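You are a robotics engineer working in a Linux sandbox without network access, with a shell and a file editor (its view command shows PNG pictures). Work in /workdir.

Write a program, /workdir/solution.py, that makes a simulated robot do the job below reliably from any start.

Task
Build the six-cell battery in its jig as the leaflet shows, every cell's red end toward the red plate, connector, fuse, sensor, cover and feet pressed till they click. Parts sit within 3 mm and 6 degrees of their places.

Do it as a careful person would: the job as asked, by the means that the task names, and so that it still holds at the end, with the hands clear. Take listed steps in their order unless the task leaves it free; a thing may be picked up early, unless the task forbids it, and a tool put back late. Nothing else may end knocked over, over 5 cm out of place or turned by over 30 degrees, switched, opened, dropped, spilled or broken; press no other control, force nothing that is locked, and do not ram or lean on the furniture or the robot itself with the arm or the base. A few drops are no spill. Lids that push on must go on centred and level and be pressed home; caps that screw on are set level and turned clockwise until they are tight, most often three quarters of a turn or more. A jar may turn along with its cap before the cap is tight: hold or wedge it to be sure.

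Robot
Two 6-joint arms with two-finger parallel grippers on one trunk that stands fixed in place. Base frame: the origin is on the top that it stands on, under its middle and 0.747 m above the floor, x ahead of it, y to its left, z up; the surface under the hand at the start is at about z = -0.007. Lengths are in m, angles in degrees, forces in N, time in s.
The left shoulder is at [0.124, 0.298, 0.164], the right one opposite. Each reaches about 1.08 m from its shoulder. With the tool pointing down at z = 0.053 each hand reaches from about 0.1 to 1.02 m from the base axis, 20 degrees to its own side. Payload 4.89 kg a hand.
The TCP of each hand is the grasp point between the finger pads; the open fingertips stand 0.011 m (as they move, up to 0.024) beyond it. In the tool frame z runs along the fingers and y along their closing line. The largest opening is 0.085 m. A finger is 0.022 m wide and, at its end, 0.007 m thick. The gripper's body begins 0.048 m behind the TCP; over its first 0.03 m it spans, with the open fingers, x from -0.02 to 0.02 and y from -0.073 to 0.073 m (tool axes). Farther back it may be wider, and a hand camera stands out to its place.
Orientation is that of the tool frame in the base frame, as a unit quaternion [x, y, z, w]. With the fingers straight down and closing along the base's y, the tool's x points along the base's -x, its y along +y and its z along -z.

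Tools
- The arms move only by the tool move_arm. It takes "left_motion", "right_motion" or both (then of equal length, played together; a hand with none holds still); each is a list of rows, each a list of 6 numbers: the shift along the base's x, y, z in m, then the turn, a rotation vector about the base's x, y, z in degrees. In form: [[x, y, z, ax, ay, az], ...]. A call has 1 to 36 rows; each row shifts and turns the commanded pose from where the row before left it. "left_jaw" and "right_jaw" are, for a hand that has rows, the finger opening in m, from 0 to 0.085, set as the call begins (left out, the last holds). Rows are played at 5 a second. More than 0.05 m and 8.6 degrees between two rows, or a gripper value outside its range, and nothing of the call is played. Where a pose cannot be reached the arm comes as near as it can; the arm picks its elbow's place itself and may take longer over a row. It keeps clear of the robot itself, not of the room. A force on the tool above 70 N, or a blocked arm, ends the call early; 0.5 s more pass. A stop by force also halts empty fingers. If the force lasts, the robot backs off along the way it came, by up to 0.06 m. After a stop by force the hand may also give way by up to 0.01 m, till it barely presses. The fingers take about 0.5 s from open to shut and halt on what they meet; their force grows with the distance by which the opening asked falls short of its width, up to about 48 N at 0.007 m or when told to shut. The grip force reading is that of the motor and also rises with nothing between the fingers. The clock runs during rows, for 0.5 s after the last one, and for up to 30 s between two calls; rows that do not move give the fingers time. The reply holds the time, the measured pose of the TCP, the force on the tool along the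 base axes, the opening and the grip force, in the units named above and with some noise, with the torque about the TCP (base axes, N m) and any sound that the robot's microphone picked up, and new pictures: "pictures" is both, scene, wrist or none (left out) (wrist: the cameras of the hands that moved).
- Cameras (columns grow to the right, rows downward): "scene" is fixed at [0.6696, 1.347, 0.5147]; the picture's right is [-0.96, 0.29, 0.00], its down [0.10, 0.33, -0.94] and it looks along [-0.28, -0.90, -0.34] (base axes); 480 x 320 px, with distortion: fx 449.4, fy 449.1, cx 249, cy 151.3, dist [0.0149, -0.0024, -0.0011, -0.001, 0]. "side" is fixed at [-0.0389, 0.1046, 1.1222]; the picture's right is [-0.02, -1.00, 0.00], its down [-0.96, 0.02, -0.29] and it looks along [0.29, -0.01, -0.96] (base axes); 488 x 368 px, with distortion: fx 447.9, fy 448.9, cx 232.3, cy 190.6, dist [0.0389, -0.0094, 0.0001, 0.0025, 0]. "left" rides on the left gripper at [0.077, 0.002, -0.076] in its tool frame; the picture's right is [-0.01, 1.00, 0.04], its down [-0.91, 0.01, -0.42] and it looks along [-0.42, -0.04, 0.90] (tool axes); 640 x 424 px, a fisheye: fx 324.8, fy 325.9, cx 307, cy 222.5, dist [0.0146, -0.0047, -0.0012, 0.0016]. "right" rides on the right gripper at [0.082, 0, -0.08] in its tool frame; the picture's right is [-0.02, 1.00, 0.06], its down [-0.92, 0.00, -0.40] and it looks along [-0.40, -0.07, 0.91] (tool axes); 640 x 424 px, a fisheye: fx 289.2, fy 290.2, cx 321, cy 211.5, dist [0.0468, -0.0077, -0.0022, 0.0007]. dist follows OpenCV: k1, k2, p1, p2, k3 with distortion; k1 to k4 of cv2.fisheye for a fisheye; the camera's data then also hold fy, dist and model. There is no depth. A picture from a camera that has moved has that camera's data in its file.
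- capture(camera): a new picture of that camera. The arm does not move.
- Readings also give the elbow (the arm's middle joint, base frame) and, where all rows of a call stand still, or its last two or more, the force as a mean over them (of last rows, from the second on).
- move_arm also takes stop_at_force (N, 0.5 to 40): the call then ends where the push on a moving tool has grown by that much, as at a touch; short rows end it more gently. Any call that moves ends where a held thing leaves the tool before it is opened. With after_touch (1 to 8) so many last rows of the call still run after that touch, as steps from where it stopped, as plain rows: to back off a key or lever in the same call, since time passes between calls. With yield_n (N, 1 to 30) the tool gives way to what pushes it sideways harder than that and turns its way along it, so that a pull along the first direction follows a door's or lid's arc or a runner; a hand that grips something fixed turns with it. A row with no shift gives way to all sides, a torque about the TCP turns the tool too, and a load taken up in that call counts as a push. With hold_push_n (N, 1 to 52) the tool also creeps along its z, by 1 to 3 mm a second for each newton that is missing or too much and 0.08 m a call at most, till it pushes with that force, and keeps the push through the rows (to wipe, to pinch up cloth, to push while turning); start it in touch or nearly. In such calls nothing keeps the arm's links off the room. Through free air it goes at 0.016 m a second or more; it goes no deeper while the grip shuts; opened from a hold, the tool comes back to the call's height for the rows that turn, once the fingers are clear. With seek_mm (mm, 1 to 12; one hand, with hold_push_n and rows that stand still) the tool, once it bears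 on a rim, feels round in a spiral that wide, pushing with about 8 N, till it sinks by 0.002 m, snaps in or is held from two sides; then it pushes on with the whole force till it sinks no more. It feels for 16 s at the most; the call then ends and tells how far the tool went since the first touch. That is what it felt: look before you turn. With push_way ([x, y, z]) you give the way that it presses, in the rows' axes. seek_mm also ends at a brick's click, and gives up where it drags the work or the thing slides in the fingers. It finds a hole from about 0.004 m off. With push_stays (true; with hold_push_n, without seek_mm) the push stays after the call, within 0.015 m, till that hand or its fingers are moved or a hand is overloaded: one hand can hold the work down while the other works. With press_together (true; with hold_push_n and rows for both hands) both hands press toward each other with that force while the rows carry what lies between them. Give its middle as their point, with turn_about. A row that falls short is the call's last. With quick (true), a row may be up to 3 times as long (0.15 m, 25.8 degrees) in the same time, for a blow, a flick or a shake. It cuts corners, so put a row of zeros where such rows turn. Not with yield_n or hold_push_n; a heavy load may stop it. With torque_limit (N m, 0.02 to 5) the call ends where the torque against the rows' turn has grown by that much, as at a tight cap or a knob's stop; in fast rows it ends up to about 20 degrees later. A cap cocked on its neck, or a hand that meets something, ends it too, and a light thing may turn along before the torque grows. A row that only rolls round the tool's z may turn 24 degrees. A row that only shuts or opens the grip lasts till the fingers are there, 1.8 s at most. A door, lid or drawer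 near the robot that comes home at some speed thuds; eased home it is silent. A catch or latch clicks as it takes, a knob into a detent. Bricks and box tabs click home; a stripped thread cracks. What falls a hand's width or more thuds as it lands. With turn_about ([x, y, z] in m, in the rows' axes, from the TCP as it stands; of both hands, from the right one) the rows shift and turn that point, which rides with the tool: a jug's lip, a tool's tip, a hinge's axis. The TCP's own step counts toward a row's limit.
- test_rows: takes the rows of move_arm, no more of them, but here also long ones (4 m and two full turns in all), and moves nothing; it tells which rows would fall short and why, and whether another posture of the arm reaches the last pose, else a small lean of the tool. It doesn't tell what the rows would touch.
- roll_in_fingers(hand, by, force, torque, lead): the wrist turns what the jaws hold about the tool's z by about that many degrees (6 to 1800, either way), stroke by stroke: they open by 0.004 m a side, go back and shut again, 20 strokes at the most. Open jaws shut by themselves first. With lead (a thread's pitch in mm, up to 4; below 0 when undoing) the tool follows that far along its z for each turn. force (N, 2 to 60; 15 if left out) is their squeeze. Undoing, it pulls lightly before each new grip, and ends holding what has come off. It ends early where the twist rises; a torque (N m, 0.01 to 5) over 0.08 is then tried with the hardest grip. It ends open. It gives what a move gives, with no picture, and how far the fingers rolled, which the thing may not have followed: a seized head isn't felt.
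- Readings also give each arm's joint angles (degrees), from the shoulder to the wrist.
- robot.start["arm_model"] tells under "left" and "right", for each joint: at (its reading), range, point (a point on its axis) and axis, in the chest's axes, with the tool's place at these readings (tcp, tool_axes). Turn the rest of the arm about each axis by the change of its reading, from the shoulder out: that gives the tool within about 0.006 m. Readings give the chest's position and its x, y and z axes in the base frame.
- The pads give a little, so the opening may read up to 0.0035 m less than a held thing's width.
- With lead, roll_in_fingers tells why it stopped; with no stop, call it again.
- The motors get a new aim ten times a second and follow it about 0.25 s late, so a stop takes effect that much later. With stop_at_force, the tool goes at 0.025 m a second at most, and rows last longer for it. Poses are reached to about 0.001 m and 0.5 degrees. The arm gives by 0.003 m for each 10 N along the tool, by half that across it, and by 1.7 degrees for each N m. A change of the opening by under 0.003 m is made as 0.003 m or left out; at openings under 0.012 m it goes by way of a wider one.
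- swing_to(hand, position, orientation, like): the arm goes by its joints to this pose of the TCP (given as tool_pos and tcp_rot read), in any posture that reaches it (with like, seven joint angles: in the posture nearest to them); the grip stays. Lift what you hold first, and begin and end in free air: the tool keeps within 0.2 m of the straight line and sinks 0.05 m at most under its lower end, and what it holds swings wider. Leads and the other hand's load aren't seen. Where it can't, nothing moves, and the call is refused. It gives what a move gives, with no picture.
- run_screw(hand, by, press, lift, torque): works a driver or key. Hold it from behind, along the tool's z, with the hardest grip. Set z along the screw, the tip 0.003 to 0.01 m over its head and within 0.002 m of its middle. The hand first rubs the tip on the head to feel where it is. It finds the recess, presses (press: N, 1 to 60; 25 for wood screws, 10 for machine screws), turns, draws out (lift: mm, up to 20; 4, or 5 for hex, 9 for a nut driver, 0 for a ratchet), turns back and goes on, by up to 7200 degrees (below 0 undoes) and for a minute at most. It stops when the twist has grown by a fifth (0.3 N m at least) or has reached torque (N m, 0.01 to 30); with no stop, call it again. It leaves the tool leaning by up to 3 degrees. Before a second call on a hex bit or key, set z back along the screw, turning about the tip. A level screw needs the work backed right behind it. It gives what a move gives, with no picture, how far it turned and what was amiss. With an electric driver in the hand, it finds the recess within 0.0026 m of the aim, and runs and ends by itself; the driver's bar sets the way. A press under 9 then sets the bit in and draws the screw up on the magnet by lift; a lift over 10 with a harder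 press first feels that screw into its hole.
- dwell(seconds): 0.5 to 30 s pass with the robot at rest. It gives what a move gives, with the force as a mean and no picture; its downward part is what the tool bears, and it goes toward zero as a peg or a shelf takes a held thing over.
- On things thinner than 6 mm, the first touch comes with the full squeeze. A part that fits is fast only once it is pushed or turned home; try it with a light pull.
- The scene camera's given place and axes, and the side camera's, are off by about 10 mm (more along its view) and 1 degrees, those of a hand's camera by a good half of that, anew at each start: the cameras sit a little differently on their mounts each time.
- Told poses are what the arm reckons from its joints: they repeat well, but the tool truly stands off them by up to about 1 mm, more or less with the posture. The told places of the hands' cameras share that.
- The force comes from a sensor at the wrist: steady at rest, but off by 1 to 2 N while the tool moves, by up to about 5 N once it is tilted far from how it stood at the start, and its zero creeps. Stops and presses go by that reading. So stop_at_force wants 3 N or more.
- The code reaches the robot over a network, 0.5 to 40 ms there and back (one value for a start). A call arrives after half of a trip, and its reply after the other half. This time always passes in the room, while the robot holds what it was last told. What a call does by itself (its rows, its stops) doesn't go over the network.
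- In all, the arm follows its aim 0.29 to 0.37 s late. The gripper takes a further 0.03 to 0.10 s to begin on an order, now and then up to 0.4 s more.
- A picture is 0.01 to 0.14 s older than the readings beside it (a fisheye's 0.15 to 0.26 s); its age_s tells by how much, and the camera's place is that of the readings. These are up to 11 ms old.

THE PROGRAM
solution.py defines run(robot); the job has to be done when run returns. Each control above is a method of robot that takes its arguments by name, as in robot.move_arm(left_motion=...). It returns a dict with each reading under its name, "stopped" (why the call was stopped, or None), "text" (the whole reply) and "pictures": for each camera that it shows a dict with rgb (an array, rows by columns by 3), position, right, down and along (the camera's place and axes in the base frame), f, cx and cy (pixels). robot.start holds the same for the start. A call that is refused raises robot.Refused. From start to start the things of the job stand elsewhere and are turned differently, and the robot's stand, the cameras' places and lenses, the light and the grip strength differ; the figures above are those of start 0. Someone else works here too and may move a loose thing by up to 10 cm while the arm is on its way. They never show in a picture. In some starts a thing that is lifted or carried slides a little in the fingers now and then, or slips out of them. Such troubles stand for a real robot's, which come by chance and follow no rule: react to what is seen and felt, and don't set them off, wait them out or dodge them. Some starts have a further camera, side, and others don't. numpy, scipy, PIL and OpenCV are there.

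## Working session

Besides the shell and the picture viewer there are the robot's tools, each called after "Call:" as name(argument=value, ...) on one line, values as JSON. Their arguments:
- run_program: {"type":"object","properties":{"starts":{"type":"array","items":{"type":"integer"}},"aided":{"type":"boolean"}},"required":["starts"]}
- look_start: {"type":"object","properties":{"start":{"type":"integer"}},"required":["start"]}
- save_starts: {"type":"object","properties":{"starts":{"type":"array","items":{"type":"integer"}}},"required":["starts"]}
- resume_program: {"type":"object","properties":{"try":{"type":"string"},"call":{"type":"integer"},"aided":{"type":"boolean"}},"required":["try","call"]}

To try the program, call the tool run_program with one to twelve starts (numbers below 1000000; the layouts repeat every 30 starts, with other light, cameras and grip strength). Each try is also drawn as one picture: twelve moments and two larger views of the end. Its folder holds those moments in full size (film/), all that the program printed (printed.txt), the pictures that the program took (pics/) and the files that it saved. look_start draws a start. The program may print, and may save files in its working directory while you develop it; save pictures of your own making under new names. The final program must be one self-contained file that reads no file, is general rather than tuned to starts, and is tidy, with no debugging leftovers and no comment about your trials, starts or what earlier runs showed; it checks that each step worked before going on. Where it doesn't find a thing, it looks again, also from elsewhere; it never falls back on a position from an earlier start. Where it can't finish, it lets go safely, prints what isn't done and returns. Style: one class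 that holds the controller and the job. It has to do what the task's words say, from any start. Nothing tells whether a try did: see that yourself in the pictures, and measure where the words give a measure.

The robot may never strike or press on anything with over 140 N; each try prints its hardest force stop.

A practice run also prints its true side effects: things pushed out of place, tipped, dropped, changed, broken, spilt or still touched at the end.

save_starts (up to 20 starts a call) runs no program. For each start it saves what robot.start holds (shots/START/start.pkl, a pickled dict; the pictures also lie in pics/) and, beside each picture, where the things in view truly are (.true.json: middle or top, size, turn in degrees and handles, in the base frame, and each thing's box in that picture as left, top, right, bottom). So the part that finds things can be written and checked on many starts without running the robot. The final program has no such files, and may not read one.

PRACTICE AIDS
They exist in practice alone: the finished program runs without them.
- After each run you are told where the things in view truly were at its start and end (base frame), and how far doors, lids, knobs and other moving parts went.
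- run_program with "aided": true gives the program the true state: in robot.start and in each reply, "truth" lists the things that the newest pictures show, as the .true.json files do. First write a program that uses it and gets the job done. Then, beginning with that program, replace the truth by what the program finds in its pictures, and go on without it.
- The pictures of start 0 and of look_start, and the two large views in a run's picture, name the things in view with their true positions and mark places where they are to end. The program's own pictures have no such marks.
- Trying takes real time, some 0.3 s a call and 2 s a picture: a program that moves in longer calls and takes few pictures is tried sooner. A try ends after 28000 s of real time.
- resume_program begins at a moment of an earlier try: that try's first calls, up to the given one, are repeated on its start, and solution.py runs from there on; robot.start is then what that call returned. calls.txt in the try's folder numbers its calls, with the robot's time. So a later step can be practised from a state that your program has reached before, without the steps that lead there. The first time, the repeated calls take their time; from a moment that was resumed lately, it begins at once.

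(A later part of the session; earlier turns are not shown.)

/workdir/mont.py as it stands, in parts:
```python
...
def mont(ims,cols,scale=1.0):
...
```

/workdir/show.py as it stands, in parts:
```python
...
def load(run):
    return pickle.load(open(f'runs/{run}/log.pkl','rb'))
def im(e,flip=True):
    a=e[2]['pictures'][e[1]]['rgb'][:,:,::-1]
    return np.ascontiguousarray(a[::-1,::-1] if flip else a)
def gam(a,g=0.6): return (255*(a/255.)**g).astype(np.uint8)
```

```bash
cd /workdir && cat src/a_kin.py src/b_shape.py
```

```text
"""Builds the six-cell battery in its jig with a two-armed robot.

The hand cameras are calibrated on the jig, the bench is surveyed, and every
part is located by fitting its edge model to close pictures.  Parts that can't
go straight to their seats are first moved, turned or stood up on a free spot.
Lengths are in metres and angles in degrees; part drawings are in millimetres.
"""
import itertools
from types import SimpleNamespace as Record

import cv2
import numpy as np
from scipy import ndimage
from scipy.optimize import least_squares
from scipy.spatial import ConvexHull
from scipy.spatial.transform import Rotation

# ---------------------------------------------------------------- geometry

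MM = 0.001
EX, EY, EZ = np.eye(3)
DOWN = np.diag([-1.0, 1.0, -1.0])
CORNERS = np.array(list(itertools.product((-1.0, 1.0), repeat=3)))


def turn(axis, degrees=1.0):
    return Rotation.from_rotvec(np.radians(degrees) * np.asarray(axis, float)).as_matrix()


def turn_between(first, second):
    """The rotation vector, in degrees, that takes one pose's axes to another's."""
    return Rotation.from_matrix(second[:3, :3] @ first[:3, :3].T).as_rotvec(degrees=True)


def pose(place=(0, 0, 0), axes=np.eye(3)):
    result = np.eye(4)
    result[:3, :3], result[:3, 3] = axes, place
    return result


def inverse(frame):
    return pose(-frame[:3, :3].T @ frame[:3, 3], frame[:3, :3].T)


def shifted(frame, shift):
    return pose(frame[:3, 3] + shift, frame[:3, :3])


def nudged(frame, step):
    """The pose shifted by step[:3] mm and turned about its origin by step[3:] degrees."""
    return pose(frame[:3, 3] + step[:3] * MM, turn(step[3:6]) @ frame[:3, :3])


def placed(frame, points):
    return np.asarray(points) @ frame[:3, :3].T + frame[:3, 3]


def unit(vector):
    return vector / (np.linalg.norm(vector, axis=-1, keepdims=True) + 1e-12)


def dot(first, second):
    return (first * second).sum(-1)


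def heading(vector):
    return np.degrees(np.arctan2(vector[..., 1], vector[..., 0]))


def wrapped(degrees):
    return (degrees + 180) % 360 - 180


def segment_gap(a0, a1, b0, b1):
    """The distance between segments a and b."""
    u, v, w = a1 - a0, b1 - b0, a0 - b0
    uu, uv, vv, uw, vw = dot(u, u) + 1e-12, dot(u, v), dot(v, v) + 1e-12, dot(u, w), dot(v, w)
    s = np.clip((uv * vw - vv * uw) / (uu * vv - uv * uv + 1e-15), 0, 1)
    t = np.clip((uv * s + vw) / vv, 0, 1)
    s = np.clip((uv * t - uw) / uu, 0, 1)
    return np.linalg.norm(w + u * s[..., None] - v * t[..., None], axis=-1)


def box_gap(points, frame, half):
    """The signed distance of points from a box."""
    excess = np.abs((points - frame[:3, 3]) @ frame[:3, :3]) - half
    return np.linalg.norm(np.maximum(excess, 0), axis=-1) + np.minimum(excess.max(-1), 0)


# ---------------------------------------------------------------- the arms

SIDE = {"left": 1.0, "right": -1.0}
OTHER = {"left": "right", "right": "left"}
BASE = {hand: np.array([0.06, 0.42 * side, 0.1638]) for hand, side in SIDE.items()}
UPPER_ARM, FOREARM, WRIST_OFFSET, WRIST_LINK, TOOL_LENGTH = 0.425, 0.392, 0.134, 0.1, 0.242
JOINT_LOW = np.array([-165, -90, 14, -60, 22, -171])
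JOINT_HIGH = np.array([165, 108, 161, 268, 158, 171])
LINK_RADII = np.array([0.071, 0.063, 0.041, 0.06, 0.035, 0.041, 0.036, 0.038, 0.014, 0.007, 0.006, 0.006])
LINK_BULK = np.array([0.075, 0.065, 0.05, 0.06, 0.045, 0.048, 0.048, 0.045, 0.024, 0.024, 0.013, 0.013])
POST = np.array([[[[0, 0, -0.05], [0, 0, 0.034]], [[0.007, 0, 0.094], [0, 0, 0.094]], [[0, 0, 0.094], [-0.158, 0, 0.8]]]])
POST_RADII = np.array([0.031, 0.005, 0.0])
SELF_MARGIN = 0.025
WIDEST = 0.085
PAD_WIDTH, PAD_THICKNESS, PAD_LENGTH = 0.022, 0.0075, 0.0375


def tip_reach(opening):
    """How far the fingertips stand beyond the TCP."""
    return np.interp(opening, (0, 0.008, 0.018, 0.026, 0.035, 0.045, 0.055, 0.063, 0.07, 0.078, 0.0853),
                     (0.0241, 0.0243, 0.0242, 0.0238, 0.023, 0.0217, 0.0198, 0.0179, 0.0159, 0.0132, 0.0104))


def arm_state(hand, tools, opening=WIDEST):
    """Joint angles and link segments of an arm, elbow up, for a stack of tool poses."""
    tools = np.asarray(tools).reshape(-1, 4, 4)
    side, base = SIDE[hand], BASE[hand]
    x, y, z, tcp = (tools[:, :3, k] for k in range(4))
    wrist3 = tcp - TOOL_LENGTH * z
    radius = np.maximum(np.linalg.norm((wrist3 - base)[:, :2], axis=1), WRIST_OFFSET)
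    pan = np.radians(heading(wrist3 - base)) + side * np.arcsin(WRIST_OFFSET / radius)
    ahead = np.stack([np.cos(pan), np.sin(pan), 0 * pan], 1)
    inward = side * np.cross(ahead, EZ)
    pitch = np.arctan2(-dot(z, ahead), -z[:, 2])
    link = ahead * np.cos(pitch)[:, None] - EZ * np.sin(pitch)[:, None]
    wrist2 = wrist3 - WRIST_LINK * link
    out, up = dot(wrist2 - base, ahead), (wrist2 - base)[:, 2]
    bend = np.arccos(np.clip((out ** 2 + up ** 2 - UPPER_ARM ** 2 - FOREARM ** 2) / (2 * UPPER_ARM * FOREARM), -1, 1))
    lift = np.arctan2(out, up) - np.arctan2(FOREARM * np.sin(bend), UPPER_ARM + FOREARM * np.cos(bend))
    swing = np.arccos(np.clip(dot(z, inward), -1, 1))
    roll = np.arctan2(side * dot(np.cross(link, x), z), -dot(link, x))
    joints = np.degrees(np.stack([-side * pan, lift, bend, lift + bend - pitch, swing, roll], 1))
    root = np.broadcast_to(base, tcp.shape)
    elbow = root + UPPER_ARM * (ahead * np.sin(lift)[:, None] + EZ * np.cos(lift)[:, None])
    spread = (opening / 2 + 0.002) * y
    knuckles = 0.057 * y
    tip = tcp + (tip_reach(opening) - 0.008) * z
    links = [(root - 0.16 * EZ, root + 0.02 * EZ),
             (root + 0.038 * inward, root + 0.158 * inward),
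             (root + 0.138 * inward, elbow + 0.138 * inward),
             (elbow + 0.027 * inward, elbow + 0.147 * inward),
             (elbow + 0.007 * inward, wrist2 - 0.127 * inward),
             (wrist2 - 0.147 * inward, wrist2 - 0.007 * inward),
             (wrist2 - 0.02 * link, wrist3),
             (wrist3 - 0.02 * z, tcp - 0.09 * z),
             (tcp - 0.057 * z - knuckles, tcp - 0.057 * z + knuckles),
             (tcp - 0.1 * z + 0.04 * x, tcp - 0.098 * z + 0.082 * x),
             (tcp - 0.03 * z + spread, tip + spread),
             (tcp - 0.03 * z - spread, tip - spread)]
    return joints, np.array(links).transpose(2, 0, 1, 3)


def link_gaps(links, radii, others, other_radii):
    """The gaps between each of a stack of arms' links and each of some other links."""
    gaps = segment_gap(links[:, :, None, 0], links[:, :, None, 1], others[:, None, :, 0], others[:, None, :, 1])
    return gaps - radii[:, None] - other_radii


def robot_clearance(hand, tools, other_tool, opening=WIDEST):
    """For each tool pose, the room left to the robot's own parts; negative out of reach."""
    joints, links = arm_state(hand, tools, opening)
    gaps = [link_gaps(links[:, 5:], LINK_RADII[5:], links[:, :3], LINK_RADII[:3]),
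            link_gaps(links[:, 3:], LINK_RADII[3:], POST, POST_RADII)]
    if other_tool is not None:
        gaps.append(link_gaps(links[:, 2:], LINK_RADII[2:], arm_state(OTHER[hand], other_tool)[1], LINK_RADII))
    gap = np.min([each.min((1, 2)) for each in gaps], 0) - SELF_MARGIN
    return np.where(((joints > JOINT_LOW) & (joints < JOINT_HIGH)).all(1), gap, -1.0)


# ---------------------------------------------------------------- solid models

def block(xs, ys, zs, bevel=0.0):
    """The corners of a box, bevelled round its bottom; a bare number spans both ways."""
    xs, ys = (np.array(span if np.ndim(span) else (-span, span), float) for span in (xs, ys))
    inset = np.array([bevel, -bevel])
    return np.array(list(itertools.product(xs, ys, (zs[0] + bevel, zs[1])))
                    + list(itertools.product(xs + inset, ys + inset, zs[:1])))


def drum(rings, along=2, middle=(0, 0, 0), sides=24):
    """The corners of a round solid, from the (place, radius) of its rings."""
    angles = np.arange(sides) * 2 * np.pi / sides
    points = [(radius * np.cos(a), radius * np.sin(a), place) for place, radius in rings for a in angles]
    return np.roll(points, along - 2, axis=1) + middle


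def outline(xs, ys, z):
    return [(xs[0], ys[0], z), (xs[1], ys[0], z), (xs[1], ys[1], z), (xs[0], ys[1], z)]


def inside(planes, points):
    return (points @ planes[:, :3].T + planes[:, 3]).max(-1) < 0


def build_model(solids, marks=(), patches=(), scale=1.0, piece=4.0):
    """Edge pieces and coloured surface points of a union of convex (colour, corners) solids.

    Marks are outlines printed on upward faces, patches (colour, point) samples on them.
    """
    hulls = [ConvexHull(corners) for _, corners in solids]
    planes = [np.unique(hull.equations.round(7), axis=0) for hull in hulls]
    pieces, samples = [], [(colour, point, EZ) for colour, point in patches]
    chance = np.random.default_rng(0)

    def cut(start, end):
        count = int(np.linalg.norm(end - start) / piece + 0.7)
        return [(start + (end - start) * (k + 0.5) / count, (end - start) / count) for k in range(count)]

    for index, ((colour, corners), hull) in enumerate(zip(solids, hulls)):
        others = [(solids[k][0], planes[k]) for k in range(len(solids)) if k != index]
        for face, neighbours in enumerate(hull.neighbors):
            for k, neighbour in enumerate(neighbours):
                first, second = hull.equations[[face, neighbour], :3]
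                if neighbour < face or first @ second > 0.9999:
                    continue
                beside = 0.02 * unit(np.array([first - second, second - first])) + 0.002 * unit(first + second)
                for middle, span in cut(*corners[np.delete(hull.simplices[face], k)]):
                    if any(inside(other, middle + 0.02 * unit(first + second)) and inside(other, middle + beside).all()
                           for _, other in others):
                        continue
                    if not any(name == colour and inside(other, middle + beside).any() for name, other in others):
                        pieces.append((middle, span, first, second))
        triangles = corners[hull.simplices]
        areas = np.linalg.norm(np.cross(triangles[:, 1] - triangles[:, 0], triangles[:, 2] - triangles[:, 0]), axis=1)
        count = int(round(80 * hull.area / sum(each.area for each in hulls)))
        for face in chance.choice(len(areas), count, p=areas / areas.sum()):
            point, normal = chance.dirichlet((2, 2, 2)) @ triangles[face], hull.equations[face, :3]
            if not any(inside(other, point + 0.02 * normal) for _, other in others):
                samples.append((colour, point, normal))
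    for mark in map(np.array, marks):
        for start, end in zip(mark, np.roll(mark, -1, 0)):
            pieces += [(middle, span, EZ, EZ) for middle, span in cut(start, end) or [((start + end) / 2, end - start)]]
    size = scale * MM
    middles, spans, firsts, seconds = map(np.array, zip(*pieces))
    colours, points, normals = map(np.array, zip(*samples))
    corners = np.vstack([each for _, each in solids]) * size
    bend = dot(firsts, seconds)
    return Record(middles=middles * size, spans=spans * size, firsts=firsts, seconds=seconds,
                  smooth=(bend > 0.9) & (bend < 0.9999), colours=colours, points=points * size, normals=normals,
                  planes=[each * [1, 1, 1, size] for each in planes], corners=corners, half=corners.max(0))


def gripper_solids(opening):
    """Pads, fingers and linkage in the tool frame, in millimetres."""
    gap, tip = opening / 2 / MM, tip_reach(opening) / MM
    solids = []
    for side in (1, -1):
        pad = block(11, (gap, gap + PAD_THICKNESS / MM), (tip - PAD_LENGTH / MM, tip))
        finger = np.vstack([block(8, (gap + 7, gap + 14), (tip - 8, tip - 7)),
                            block(10, (gap + 7, gap + 18), (tip - 39, tip - 38))])
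        linkage = np.vstack([block(19, (gap, gap + 32), (tip - 46, tip - 38.5)), block(20, (0, 74), (-70, -52))])
        solids += [(colour, corners * [1, side, 1]) for colour, corners in
                   (("pad", pad), ("finger", finger), ("finger", linkage))]
    return solids + [("finger", block(38, 45, (-100, -60)))]
```

```bash
cd /workdir && cat src/c_parts.py src/d_vis.py dev.py g3.py base0.py truth.py
```

```text
# ---------------------------------------------------------------- the kit, at its nominal size

def jig_model(scale):
    """The jig, from the middle of its top face; x runs to the plus end, y to the back."""
    solids = [("jig", block(139.7, 54.6, (-10, 0)))]
    for sx, sy in itertools.product((1, -1), repeat=2):
        for xs, ys in (((BX, BX + 5), (BY - 18, BY + 5)), ((BX - 18, BX), (BY, BY + 5))):
            solids.append(("black", block(xs, ys, (0, BH)) * [sx, sy, 1] + [0, BO, 0]))
    return build_model(solids, [outline((-75.3, 75.3), (-51.6, -38.25), 0.2)], scale=scale, piece=8)
BX, BY, BH, BO = 113.2, 29.6, 6, 4.5


# ---------------------------------------------------------------- cameras and model fitting

def project(view, points, camera=None):
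    """Fisheye pixels of points in the base frame."""
    camera = view.camera if camera is None else camera
    local = (points - camera[:3, 3]) @ camera[:3, :3]
    radius = np.sqrt(local[..., 0] ** 2 + local[..., 1] ** 2) + 1e-12
    angle = np.minimum(np.arctan2(radius, local[..., 2]), 1.6)
    square, k = angle * angle, view.distortion
    bent = angle * (1 + square * (k[0] + square * (k[1] + square * (k[2] + square * k[3]))))
    return local[..., :2] * (bent / radius)[..., None] * view.focal + view.centre


def sight_lines(view, pixels):
    """Unit rays through pixels, in the camera's axes."""
    plain = (pixels - view.centre) / view.focal
    bent = np.linalg.norm(plain, axis=-1) + 1e-12
    angle, k = bent, view.distortion
    for _ in range(8):
        square = angle * angle
        angle = bent / (1 + square * (k[0] + square * (k[1] + square * (k[2] + square * k[3]))))
    return np.concatenate([plain * (np.sin(angle) / bent)[..., None], np.cos(angle)[..., None]], -1)


def sample(image, pixels, mode=cv2.INTER_LINEAR):
    """The image's values at pixels of any shape; zero outside it."""
    flat = pixels.reshape(-1, 2)
    grid = np.zeros((len(flat) // 1024 + 1, 1024, 2), np.float32)
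    grid.reshape(-1, 2)[:len(flat)] = flat
    values = cv2.remap(image, grid, None, mode).reshape((-1,) + image.shape[2:])
    return values[:len(flat)].reshape(pixels.shape[:-1] + image.shape[2:])


def blank_out(view, corners):
    """Marks the pixels behind a convex body as hidden."""
    starts, ends = (corners[each] for each in np.triu_indices(len(corners), 1))
    points = corners if len(corners) > 24 else np.linspace(starts, ends, 9).reshape(-1, 3)
    points = points[unit(points - view.camera[:3, 3]) @ view.camera[:3, 2] > 0.15]
    if len(points) > 2:
        hull = cv2.convexHull(project(view, points).round().astype(np.int32))
        cv2.fillConvexPoly(view.clear, hull, 0)
        cv2.polylines(view.clear, [hull], True, 0, 7)


def visible_edges(model, eye):
    """Which edge pieces face an eye that is given in the model's frame."""
    first, second = dot(eye - model.middles, model.firsts) > 0, dot(eye - model.middles, model.seconds) > 0
    return np.where(model.smooth, first != second, first | second)


def hidden_by(model, eye, points):
    """Which points the model hides from an eye, all in the model's frame."""
    rays = eye - points
    starts = points + 0.15 * MM * unit(rays)
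    hidden = np.zeros(len(points), bool)
    for planes in model.planes:
        height, rate = starts @ planes[:, :3].T + planes[:, 3] + 1e-6, rays @ planes[:, :3].T + 1e-15
        enter = np.where(rate < 0, -height / rate, 0).max(1)
        leave = np.where(rate > 0, -height / rate, 1).min(1)
        hidden |= enter < leave
    return hidden


def edges_in_sight(view, camera, model, frame, blockers=(), masked=True):
    """Middles and spans, in the model's frame, of the edge pieces that a view shows."""
    eye = placed(np.linalg.inv(frame), camera[:3, 3])
    keep = visible_edges(model, eye)
    middles, spans = model.middles[keep], model.spans[keep]
    keep = np.abs(dot(unit(spans), unit(eye - middles))) < 0.95
    if len(model.planes) > 1:
        keep &= ~hidden_by(model, eye, middles)
    for other, other_frame in blockers:
        back = inverse(other_frame)
        keep &= ~hidden_by(other, placed(back, camera[:3, 3]), placed(back @ frame, middles))
    keep &= sample(view.clear if masked else view.lit, project(view, placed(frame, middles), camera)) > 0.99
    return middles[keep], spans[keep]


def measure_edges(view, camera, middles, spans, window):
    """Finds the picture's edge near each piece: its plane of sight, strength and offset in pixels."""
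    centre = project(view, middles, camera)
    run = project(view, middles + spans / 2, camera) - project(view, middles - spans / 2, camera)
    across = unit(run[:, ::-1] * [-1, 1])
    offsets = np.arange(-window - 2, window + 2.1, 0.5)
    pixels = (centre[:, None, None] + np.linspace(-0.4, 0.4, 5)[:, None, None] * run[:, None, None]
              + offsets[:, None] * across[:, None, None])
    profile = sample(view.image, pixels, cv2.INTER_CUBIC).mean(1)
    slope = 2 * np.linalg.norm(ndimage.gaussian_filter1d(profile, 1.0, axis=1, order=1), axis=2)
    before, here, after = slope[:, :-2], slope[:, 1:-1], slope[:, 2:]
    peaks = (here > before) & (here >= after) & (np.abs(offsets[1:-1]) <= window)
    merit = peaks * np.sqrt(np.maximum(here - 1.0, 0)) * np.exp(-0.8 * (offsets[1:-1] / window) ** 2)
    best = np.arange(len(merit)), merit.argmax(1)
    offset = offsets[1:-1][best[1]] + 0.25 * (before - after)[best] / np.minimum((before - 2 * here + after)[best], -1e-6)
    strength = np.where(merit[best] > 0, np.clip((here[best] - 1.5) / 4.0, 0, 1), 0)
    offset = np.where(strength > 0, offset, 0)
    found = centre + offset[:, None] * across
    return unit(np.cross(sight_lines(view, found - unit(run)), sight_lines(view, found + unit(run)))), strength, offset


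def fit_edges(scene, spread, windows, start=None):
    """Fits parameters so that models lie on the pictures' edges.

    scene(parameters) lists (view, camera pose, model, model pose, blockers, masked), and
    spread says how far each parameter is expected to lie from zero.  Returns the
    parameters and, for each entry, the share of its edges that the picture bears out.
    """
    spread = np.asarray(spread, float)
    values = np.zeros(len(spread)) if start is None else np.array(start, float)

    def observe(window):
        found = []
        for view, camera, model, frame, blockers, masked in scene(values):
            middles, spans = edges_in_sight(view, camera, model, frame, blockers, masked)
            found.append((middles,) + measure_edges(view, camera, placed(frame, middles), spans @ frame[:3, :3].T, window))
        return found

    def misses(trial, found):
        return np.concatenate([dot(unit(placed(inverse(camera) @ frame, middles)), planes) * view.focal[0]
                               for (view, camera, _, frame, _, _), (middles, planes, _, _) in zip(scene(trial), found)])

    for window in windows:
        found = observe(window)
        miss, strength = misses(values, found), np.concatenate([each[2] for each in found])
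        slopes = np.array([(misses(values + step, found) - miss) / 0.01 for step in 0.01 * np.eye(len(values))]).T
        step = np.zeros(len(values))
        for softness in (1.0, 0.5, 0.25, 0.2):
            weight = strength / (1 + ((miss + slopes @ step) / (softness * window)) ** 2)
            normal = slopes.T @ (slopes * weight[:, None]) + np.diag(spread ** -2)
            step = -np.linalg.solve(normal, slopes.T @ (weight * miss) + values / spread ** 2)
        values = values + step
    support = [np.sum(strength * np.exp(-offset ** 2)) / (len(strength) + 1) for _, _, strength, offset in observe(2.5)]
    return values, np.array(support)
import glob,pickle,sys,time,os
for _f in sorted(glob.glob('/workdir/src/*.py')): exec(compile(open(_f).read(),_f,'exec'))
from mont import mont
from truth import truth
np.set_printoptions(precision=2,suppress=True,linewidth=170)
def gam(a,g=0.6): return (255*(np.clip(a,0,255)/255.)**g).astype(np.uint8)
def oldviews(run):
    CAL=np.load('cal0.npy'); out=[]
    for tag,h,r in pickle.load(open(f'runs/{run}/log.pkl','rb')):
        p=r['pictures'][h]; told=pose(p['position'],Rotation.from_matrix(np.stack([p['right'],p['down'],p['along']],1)).as_matrix())
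        v=Record(hand=h,tag=tag,told=told,camera=told@nudged(pose(),CAL[0 if h=='right' else 1][11:]),image=p['rgb'].astype(np.float32),focal=np.array([p['f'],p['fy']]),centre=np.array([p['cx'],p['cy']]),distortion=p['dist'])
        v.lit=np.ones((424,640),np.float32); v.clear=v.lit.copy()
        if h+'_tool_pos' in r:
            v.tool=pose(r[h+'_tool_pos'],Rotation.from_quat(r[h+'_tcp_rot']).as_matrix()); v.opening=r[h+'_opening']
            for _,c in gripper_solids(v.opening): blank_out(v,placed(v.tool,c*MM))
        out.append(v)
    return out
def draw(v,items,size=400,g=.7,pad=12,masked=True,centre=None):
    P=np.vstack([project(v,placed(f,m.corners)) for m,f in (items if centre is None else [centre])]); lo,hi=P.min(0)-pad,P.max(0)+pad
    k=size/(hi-lo).max(); wh=np.maximum(((hi-lo)*k).astype(int),8)
    a=cv2.warpAffine(gam(v.image[:,:,::-1],g),np.array([[k,0,-lo[0]*k],[0,k,-lo[1]*k]]),(int(wh[0]),int(wh[1])),flags=cv2.INTER_CUBIC)
    for m,f in items:
        mid,sp=edges_in_sight(v,v.camera,m,f,masked=masked)
        for p,q in zip((project(v,placed(f,mid-sp*.22))-lo)*k*16,(project(v,placed(f,mid+sp*.22))-lo)*k*16):
            cv2.line(a,tuple(map(int,p)),tuple(map(int,q)),(255,0,255),1,cv2.LINE_AA,4)
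    return a
def grid(v,F,z,cx,cy,w,h,res,S=.9411,g=.6,plane='xy'):
    ax,ay={'xy':(0,1),'xz':(0,2),'yz':(1,2)}[plane]; az=3-ax-ay
    X,Y=np.meshgrid(cx+(np.arange(int(w/res))-(int(w/res)-1)/2)*res,cy-(np.arange(int(h/res))-(int(h/res)-1)/2)*res)
    P=np.zeros(X.shape+(3,)); P[...,ax]=X; P[...,ay]=Y; P[...,az]=z
    a=gam(sample(v.image,project(v,placed(F,P*S*MM)),cv2.INTER_CUBIC)[:,:,::-1],g).copy(); st=5 if res<.2 else 10
    for t in range(int(np.ceil((cx-w/2)/st))*st,int(cx+w/2),st):
        u=int(round((t-cx)/res+(a.shape[1]-1)/2)); cv2.line(a,(u,0),(u,8),(0,255,255))
        if t%(2*st)==0: cv2.putText(a,str(t),(u-10,20),0,.35,(0,255,255))
    for t in range(int(np.ceil((cy-h/2)/st))*st,int(cy+h/2),st):
        u=int(round(-(t-cy)/res+(a.shape[0]-1)/2)); cv2.line(a,(0,u),(8,u),(0,255,255)); cv2.putText(a,str(t),(10,u+4),0,.35,(0,255,255))
    return a
def fitdims(groups,make,d0,frames,wins=(4,3,2,2),sp=1.0,pspread=(5,5,5,5,5,5)):
    """groups: list of view lists, each with its own pose; make(dims)->model. Dim slopes from rebuilt models."""
    d=np.array(d0,float); frames=list(frames)
    for w in wins:
        m=make(d); ms=[make(d+e*1e-4) for e in np.eye(len(d))]; A=[];R=[];W=[]
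        for gi,(vs,F) in enumerate(zip(groups,frames)):
            for v in vs:
                mid,spn=edges_in_sight(v,v.camera,m,F); pl,st,off=measure_edges(v,v.camera,placed(F,mid),spn@F[:3,:3].T,w)
                f=lambda F,mid: dot(unit(placed(inverse(v.camera)@F,mid)),pl)*v.focal[0]
                r=f(F,mid); J=np.zeros((len(r),len(d)+6*len(frames)))
                for k,m2 in enumerate(ms):
                    D=np.linalg.norm(mid[:,None]-m2.middles,axis=2); J[:,k]=np.where(D.min(1)<1e-6,(f(F,m2.middles[D.argmin(1)])-r)/1e-4,0)
                for k in range(6): J[:,len(d)+6*gi+k]=(f(nudged(F,np.eye(6)[k]*.01),mid)-r)/.01
                A.append(J);R.append(r);W.append(st)
        A=np.vstack(A);R=np.concatenate(R);W=np.concatenate(W); x=np.zeros(A.shape[1]); pr=np.r_[np.ones(len(d))/np.array(sp)**2,np.tile(1/np.array(pspread,float)**2,len(frames))]
        for s in (1,.5,.25,.2):
            ww=W/(1+((R+A@x)/(s*w))**2); x=-np.linalg.solve(A.T@(A*ww[:,None])+np.diag(pr),A.T@(ww*R))
        d+=x[:len(d)]; frames=[nudged(F,x[len(d)+6*i:][:6]) for i,F in enumerate(frames)]
    print('mad',1.48*np.median(np.abs((R+A@x)[W>.5])),'dims',d)
    return d,frames
from dev import *
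import dev
vs=oldviews('006_start0'); CAL=np.load('cal0.npy'); S=.9411
Fs=[pose(c[:3]*MM,turn(EZ,c[5]-90)) for c in CAL]
def mk(d):
    solids = [("jig", block(d[6], d[7], (-d[8], 0)))]
    for sx, sy in itertools.product((1, -1), repeat=2):
        for xs, ys in (((d[0], d[0] + d[4]), (d[1] - d[5], d[1] + d[4])), ((d[0] - d[5], d[0]), (d[1], d[1] + d[4]))):
            solids.append(("black", block(xs, ys, (0, d[2])) * [sx, sy, 1] + [0, d[3], 0]))
    return build_model(solids, [outline((-d[9], d[9]), (d[10], d[11]), 0.1)], scale=S, piece=8)
d,Fs=fitdims([vs[:12],vs[12:]],mk,[113.2,29.6,6,4.5,5,18,139.7,54.6,10,75.3,-51.6,-38.25],Fs,(5,4,3,2,2,2))
m=mk(d); ims=[draw(vs[3],[(m,Fs[0])],1500)]
for g in (vs[:12],vs[12:]):
  for v in g[:6]+g[-1:]:
    pm=build_model([s for s in gripper_solids(v.opening) if s[0]=='pad']); fm=build_model([s for s in gripper_solids(v.opening) if s[0]!='pad'])
    def mk2(d):
        gap,tip=v.opening*500+d[0],tip_reach(v.opening)*1000
        return build_model([('pad%d'%s,block(11,(gap,gap+d[1]),(tip-d[2],tip))*[1,s,1]) for s in (1,-1)])
    print(v.opening,end=' '); d,F=fitdims([[v]],mk2,[0,7.5,37.5],[v.tool],pspread=(5,5,5,.01,.01,.01)); print('    ',placed(inverse(v.tool),F[0][:3,3])*1000)
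    if v is vs[2]: ims.append(draw(v,[(mk2(d),F[0]),(fm,F[0])],1000,masked=False,centre=(pm,F[0]),pad=40,g=.5))
cv2.imwrite('v/a.png',mont(ims,1))
import numpy as np, cv2, pickle, os, time
from scipy.spatial.transform import Rotation as Rot
DOWN=np.array([[-1.,0,0],[0,1,0],[0,0,-1]])
def rz(d): return Rot.from_euler('z',d,degrees=True).as_matrix()
def ry(d): return Rot.from_euler('y',d,degrees=True).as_matrix()
def rx(d): return Rot.from_euler('x',d,degrees=True).as_matrix()
class B:
    def __init__(s,robot):
        s.r=robot; s.last=robot.start; s.log=[]
        s.p={h:np.array(robot.start[h+'_tool_pos']) for h in('left','right')}
        s.R={h:Rot.from_quat(robot.start[h+'_tcp_rot']).as_matrix() for h in('left','right')}
        s.cam={}
        for h in s.p:
            c=robot.start['pictures'].get(h) or robot.capture(camera=h)['pictures'][h]
            s.cam[h]=(s.R[h].T@(c['position']-s.p[h]), s.R[h].T@np.stack([c['right'],c['down'],c['along']],1))
    def go(s,h,p=None,R=None,jaw=None,step=0.045,**k):
        p=s.p[h] if p is None else np.array(p,float); R=s.R[h] if R is None else R
        d=p-s.p[h]; w=Rot.from_matrix(R@s.R[h].T).as_rotvec(degrees=True)
        n=int(max(1,np.ceil(np.linalg.norm(d)/step),np.ceil(np.linalg.norm(w)/8)))
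        rows=[list(map(float,np.r_[d/n,w/n]))]*n
        while rows:
            a={h+'_motion':rows[:36]}
            if jaw is not None: a[h+'_jaw']=jaw
            s.last=s.r.move_arm(**a,**k); rows=rows[36:]
            if s.last['stopped'] or 'out of reach' in s.last['text']: print('STOP',s.last['text'][-300:]); break
        s.p[h]=p; s.R[h]=R
        if s.last['stopped'] or 'out of reach' in s.last['text']:
            s.p[h]=np.array(s.last[h+'_tool_pos']); s.R[h]=Rot.from_quat(s.last[h+'_tcp_rot']).as_matrix()
        return s.last
    def look(s,h,pt,dist,R,tag=''):
        t,C=s.cam[h]
        ray=C@np.array([0,-.2,1]); ray/=np.linalg.norm(ray)
        r=s.go(h,np.array(pt)-R@(t+ray*dist),R)
        print(tag,'err',np.round(np.array(r[h+'_tool_pos'])-s.p[h],4))
        return s.snap(h,tag)
    def snap(s,h,tag=''):
        t=time.time()
        r=s.r.capture(camera=h); s.log.append((tag,h,r)); return r
import json,glob,numpy as np
def truth(s):
    T={}
    for f in glob.glob(f'/workdir/shots/{s}/pics/*.true.json'):
        for t in json.load(open(f))['things']: T[(t['name'],tuple(t['centre']))]=t
    return list(T.values())
```

```bash
cd /workdir && cat mont.py show.py s1.py; ls v runs runs/007_start1 runs/003_start0; cat shots/0/pics/000_side.true.json | head -c 2500; echo; cat start0/pics/000_right.json
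```

```text
import cv2,numpy as np,sys
def mont(ims,cols,scale=1.0):
    ims=[cv2.resize(i,None,fx=scale,fy=scale,interpolation=cv2.INTER_CUBIC if scale>1 else cv2.INTER_AREA) for i in ims]
    h=max(i.shape[0] for i in ims);w=max(i.shape[1] for i in ims)
    rows=(len(ims)+cols-1)//cols
    o=np.zeros((rows*h,cols*w,3),np.uint8)
    for k,i in enumerate(ims):
        o[k//cols*h:k//cols*h+i.shape[0],k%cols*w:k%cols*w+i.shape[1]]=i
    return o
import sys,pickle,cv2,numpy as np
from mont import mont
def load(run):
    return pickle.load(open(f'runs/{run}/log.pkl','rb'))
def im(e,flip=True):
    a=e[2]['pictures'][e[1]]['rgb'][:,:,::-1]
    return np.ascontiguousarray(a[::-1,::-1] if flip else a)
def gam(a,g=0.6): return (255*(a/255.)**g).astype(np.uint8)
from show import *; from cam import *
out=[]
for run in ('007_start1','007_start7'):
    L=load(run); acc=0; W=0
    for r in L:
        for h,p in r['pictures'].items():
            v=V(p); o,P=v.ortho([.35,0,0],[0,-1,0],[1,0,0],1700,850,.001)
            uv=v.proj(P); d=P-v.p; c=-d[...,2]/np.linalg.norm(d,axis=2)
            w=c**60*((uv[...,1]>2)&(uv[...,1]<285)&(np.hypot(*(uv-v.c).transpose(2,0,1))<300))+1e-30
            acc=acc+o*w[...,None]; W=W+w
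    out.append((acc/W[...,None]).astype(np.uint8)[:,:,::-1])
cv2.imwrite('v/a.png',np.vstack(out))
runs:
003_start0
004_start0
005_start0
006_start0
007_start1
007_start14
007_start7
008_start2
008_start3
008_start4

runs/003_start0:
calls.txt
film
film.png
log.pkl
pics
printed.txt
solution.py

runs/007_start1:
calls.txt
film
film.png
log.pkl
pics
printed.txt
solution.py

v:
a.png
b.png
side0.png
side1.png
side2.png
{"time_s": 0.0, "things": [{"name": "battery shell", "centre": [0.549, 0.39, 0.006], "size": [0.212, 0.055, 0.018], "yaw": 153.0, "tilt": 2, "foot_top_z": [-0.007, 0.019], "box": [101, 69, 158, 139]}, {"name": "minus plate", "centre": [0.433, 0.182, 0.001], "size": [0.005, 0.038, 0.016], "yaw": -5.0, "tilt": 0, "foot_top_z": [-0.007, 0.009], "box": [198, 140, 213, 144]}, {"name": "link plate", "centre": [0.336, 0.498, 0.007], "size": [0.005, 0.038, 0.016], "yaw": -177.0, "tilt": 0, "foot_top_z": [-0.001, 0.015], "box": [76, 175, 92, 179]}, {"name": "link plate", "centre": [0.22, 0.351, 0.001], "size": [0.005, 0.038, 0.016], "yaw": -22.0, "tilt": 0, "foot_top_z": [-0.007, 0.009]}, {"name": "plus plate", "centre": [0.408, 0.55, 0.007], "size": [0.005, 0.038, 0.016], "yaw": -7.0, "tilt": 0, "foot_top_z": [-0.001, 0.015], "box": [59, 149, 75, 154]}, {"name": "battery cell", "centre": [0.186, 0.031, 0.001], "size": [0.061, 0.017, 0.017], "yaw": 56.0, "tilt": 0, "foot_top_z": [-0.007, 0.01], "box": [252, 223, 276, 241]}, {"name": "battery cell", "centre": [0.106, -0.259, 0.001], "size": [0.061, 0.017, 0.017], "yaw": 149.0, "tilt": 0, "foot_top_z": [-0.007, 0.01], "box": [375, 250, 392, 276]}, {"name": "battery cell", "centre": [0.503, -0.368, 0.001], "size": [0.061, 0.017, 0.017], "yaw": 53.0, "tilt": 0, "foot_top_z": [-0.007, 0.01], "box": [396, 108, 420, 125]}, {"name":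 "battery cell", "centre": [0.328, -0.097, 0.007], "size": [0.061, 0.017, 0.017], "yaw": 44.0, "tilt": 0, "foot_top_z": [-0.002, 0.016], "box": [301, 168, 322, 188]}, {"name": "battery cell", "centre": [0.259, -0.329, 0.007], "size": [0.061, 0.017, 0.017], "yaw": 75.0, "tilt": 0, "foot_top_z": [-0.002, 0.016], "box": [392, 197, 418, 208]}, {"name": "battery cell", "centre": [0.47, -0.072, 0.006], "size": [0.061, 0.017, 0.017], "yaw": 82.0, "tilt": 9, "foot_top_z": [-0.007, 0.019], "box": [288, 124, 311, 132]}, {"name": "protection board", "centre": [0.12, -0.106, 0.001], "size": [0.075, 0.007, 0.017], "yaw": 149.0, "tilt": 0, "foot_top_z": [-0.007, 0.01], "box": [312, 244, 328, 272]}, {"name": "battery connector", "centre": [0.187, 0.151, -0.004], "size": [0.026, 0.007, 0.02], "yaw": -98.0, "tilt": 90, "foot_top_z": [-0.007, 0.0], "box": [211, 228, 222, 238]}, {"name": "thermal fuse", "centre": [0.495, 0.06, -0.004], "size": [0.015, 0.007, 0.017], "yaw": -139.0, "tilt": 90, "foot_top_z": [-0.007, 0.0], "box": [246, 118, 254, 126]}, {"name": "heat sensor", "centre": [0.168, -0.042, -0.004], "size
{"position": [0.392, 0.0172, 0.3309], "right": [0.0257, 0.9977, -0.0629], "down": [0.9149, 0.0019, 0.4038], "along": [0.403, -0.068, -0.9127], "f": 289.2, "cx": 321.0, "cy": 211.5, "fy": 290.2, "dist": [0.0468, -0.0077, -0.0022, 0.0007], "model": "fisheye", "age_s": 0.24}
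```

View /workdir/start0/pics/000_scene.png

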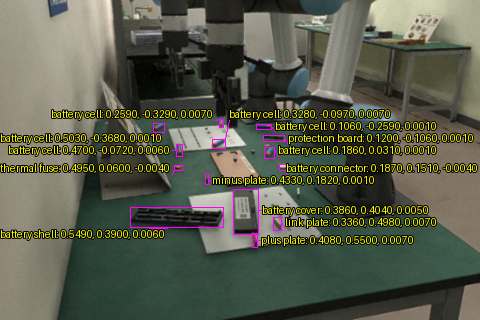

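View /workdir/start0/pics/000_right.png

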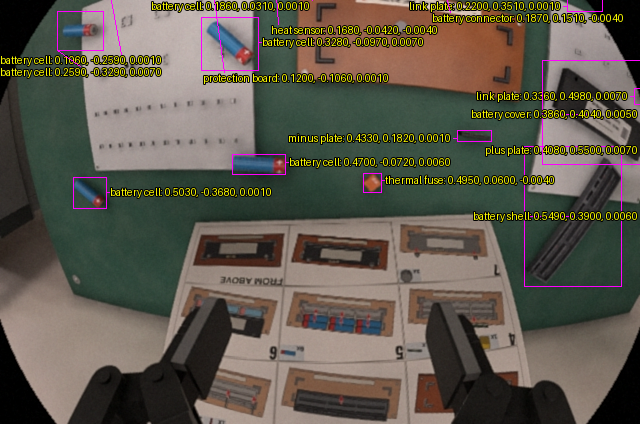

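```bash
cd /workdir && python s1.py && python - <<'E'
from show import *
L=load('003_start0')
cv2.imwrite('v/b.png',mont([gam(im(L[i]),.7) for i in (2,5,11,13,15,20)],2,1.3))
E
```

```text
(no output)
```

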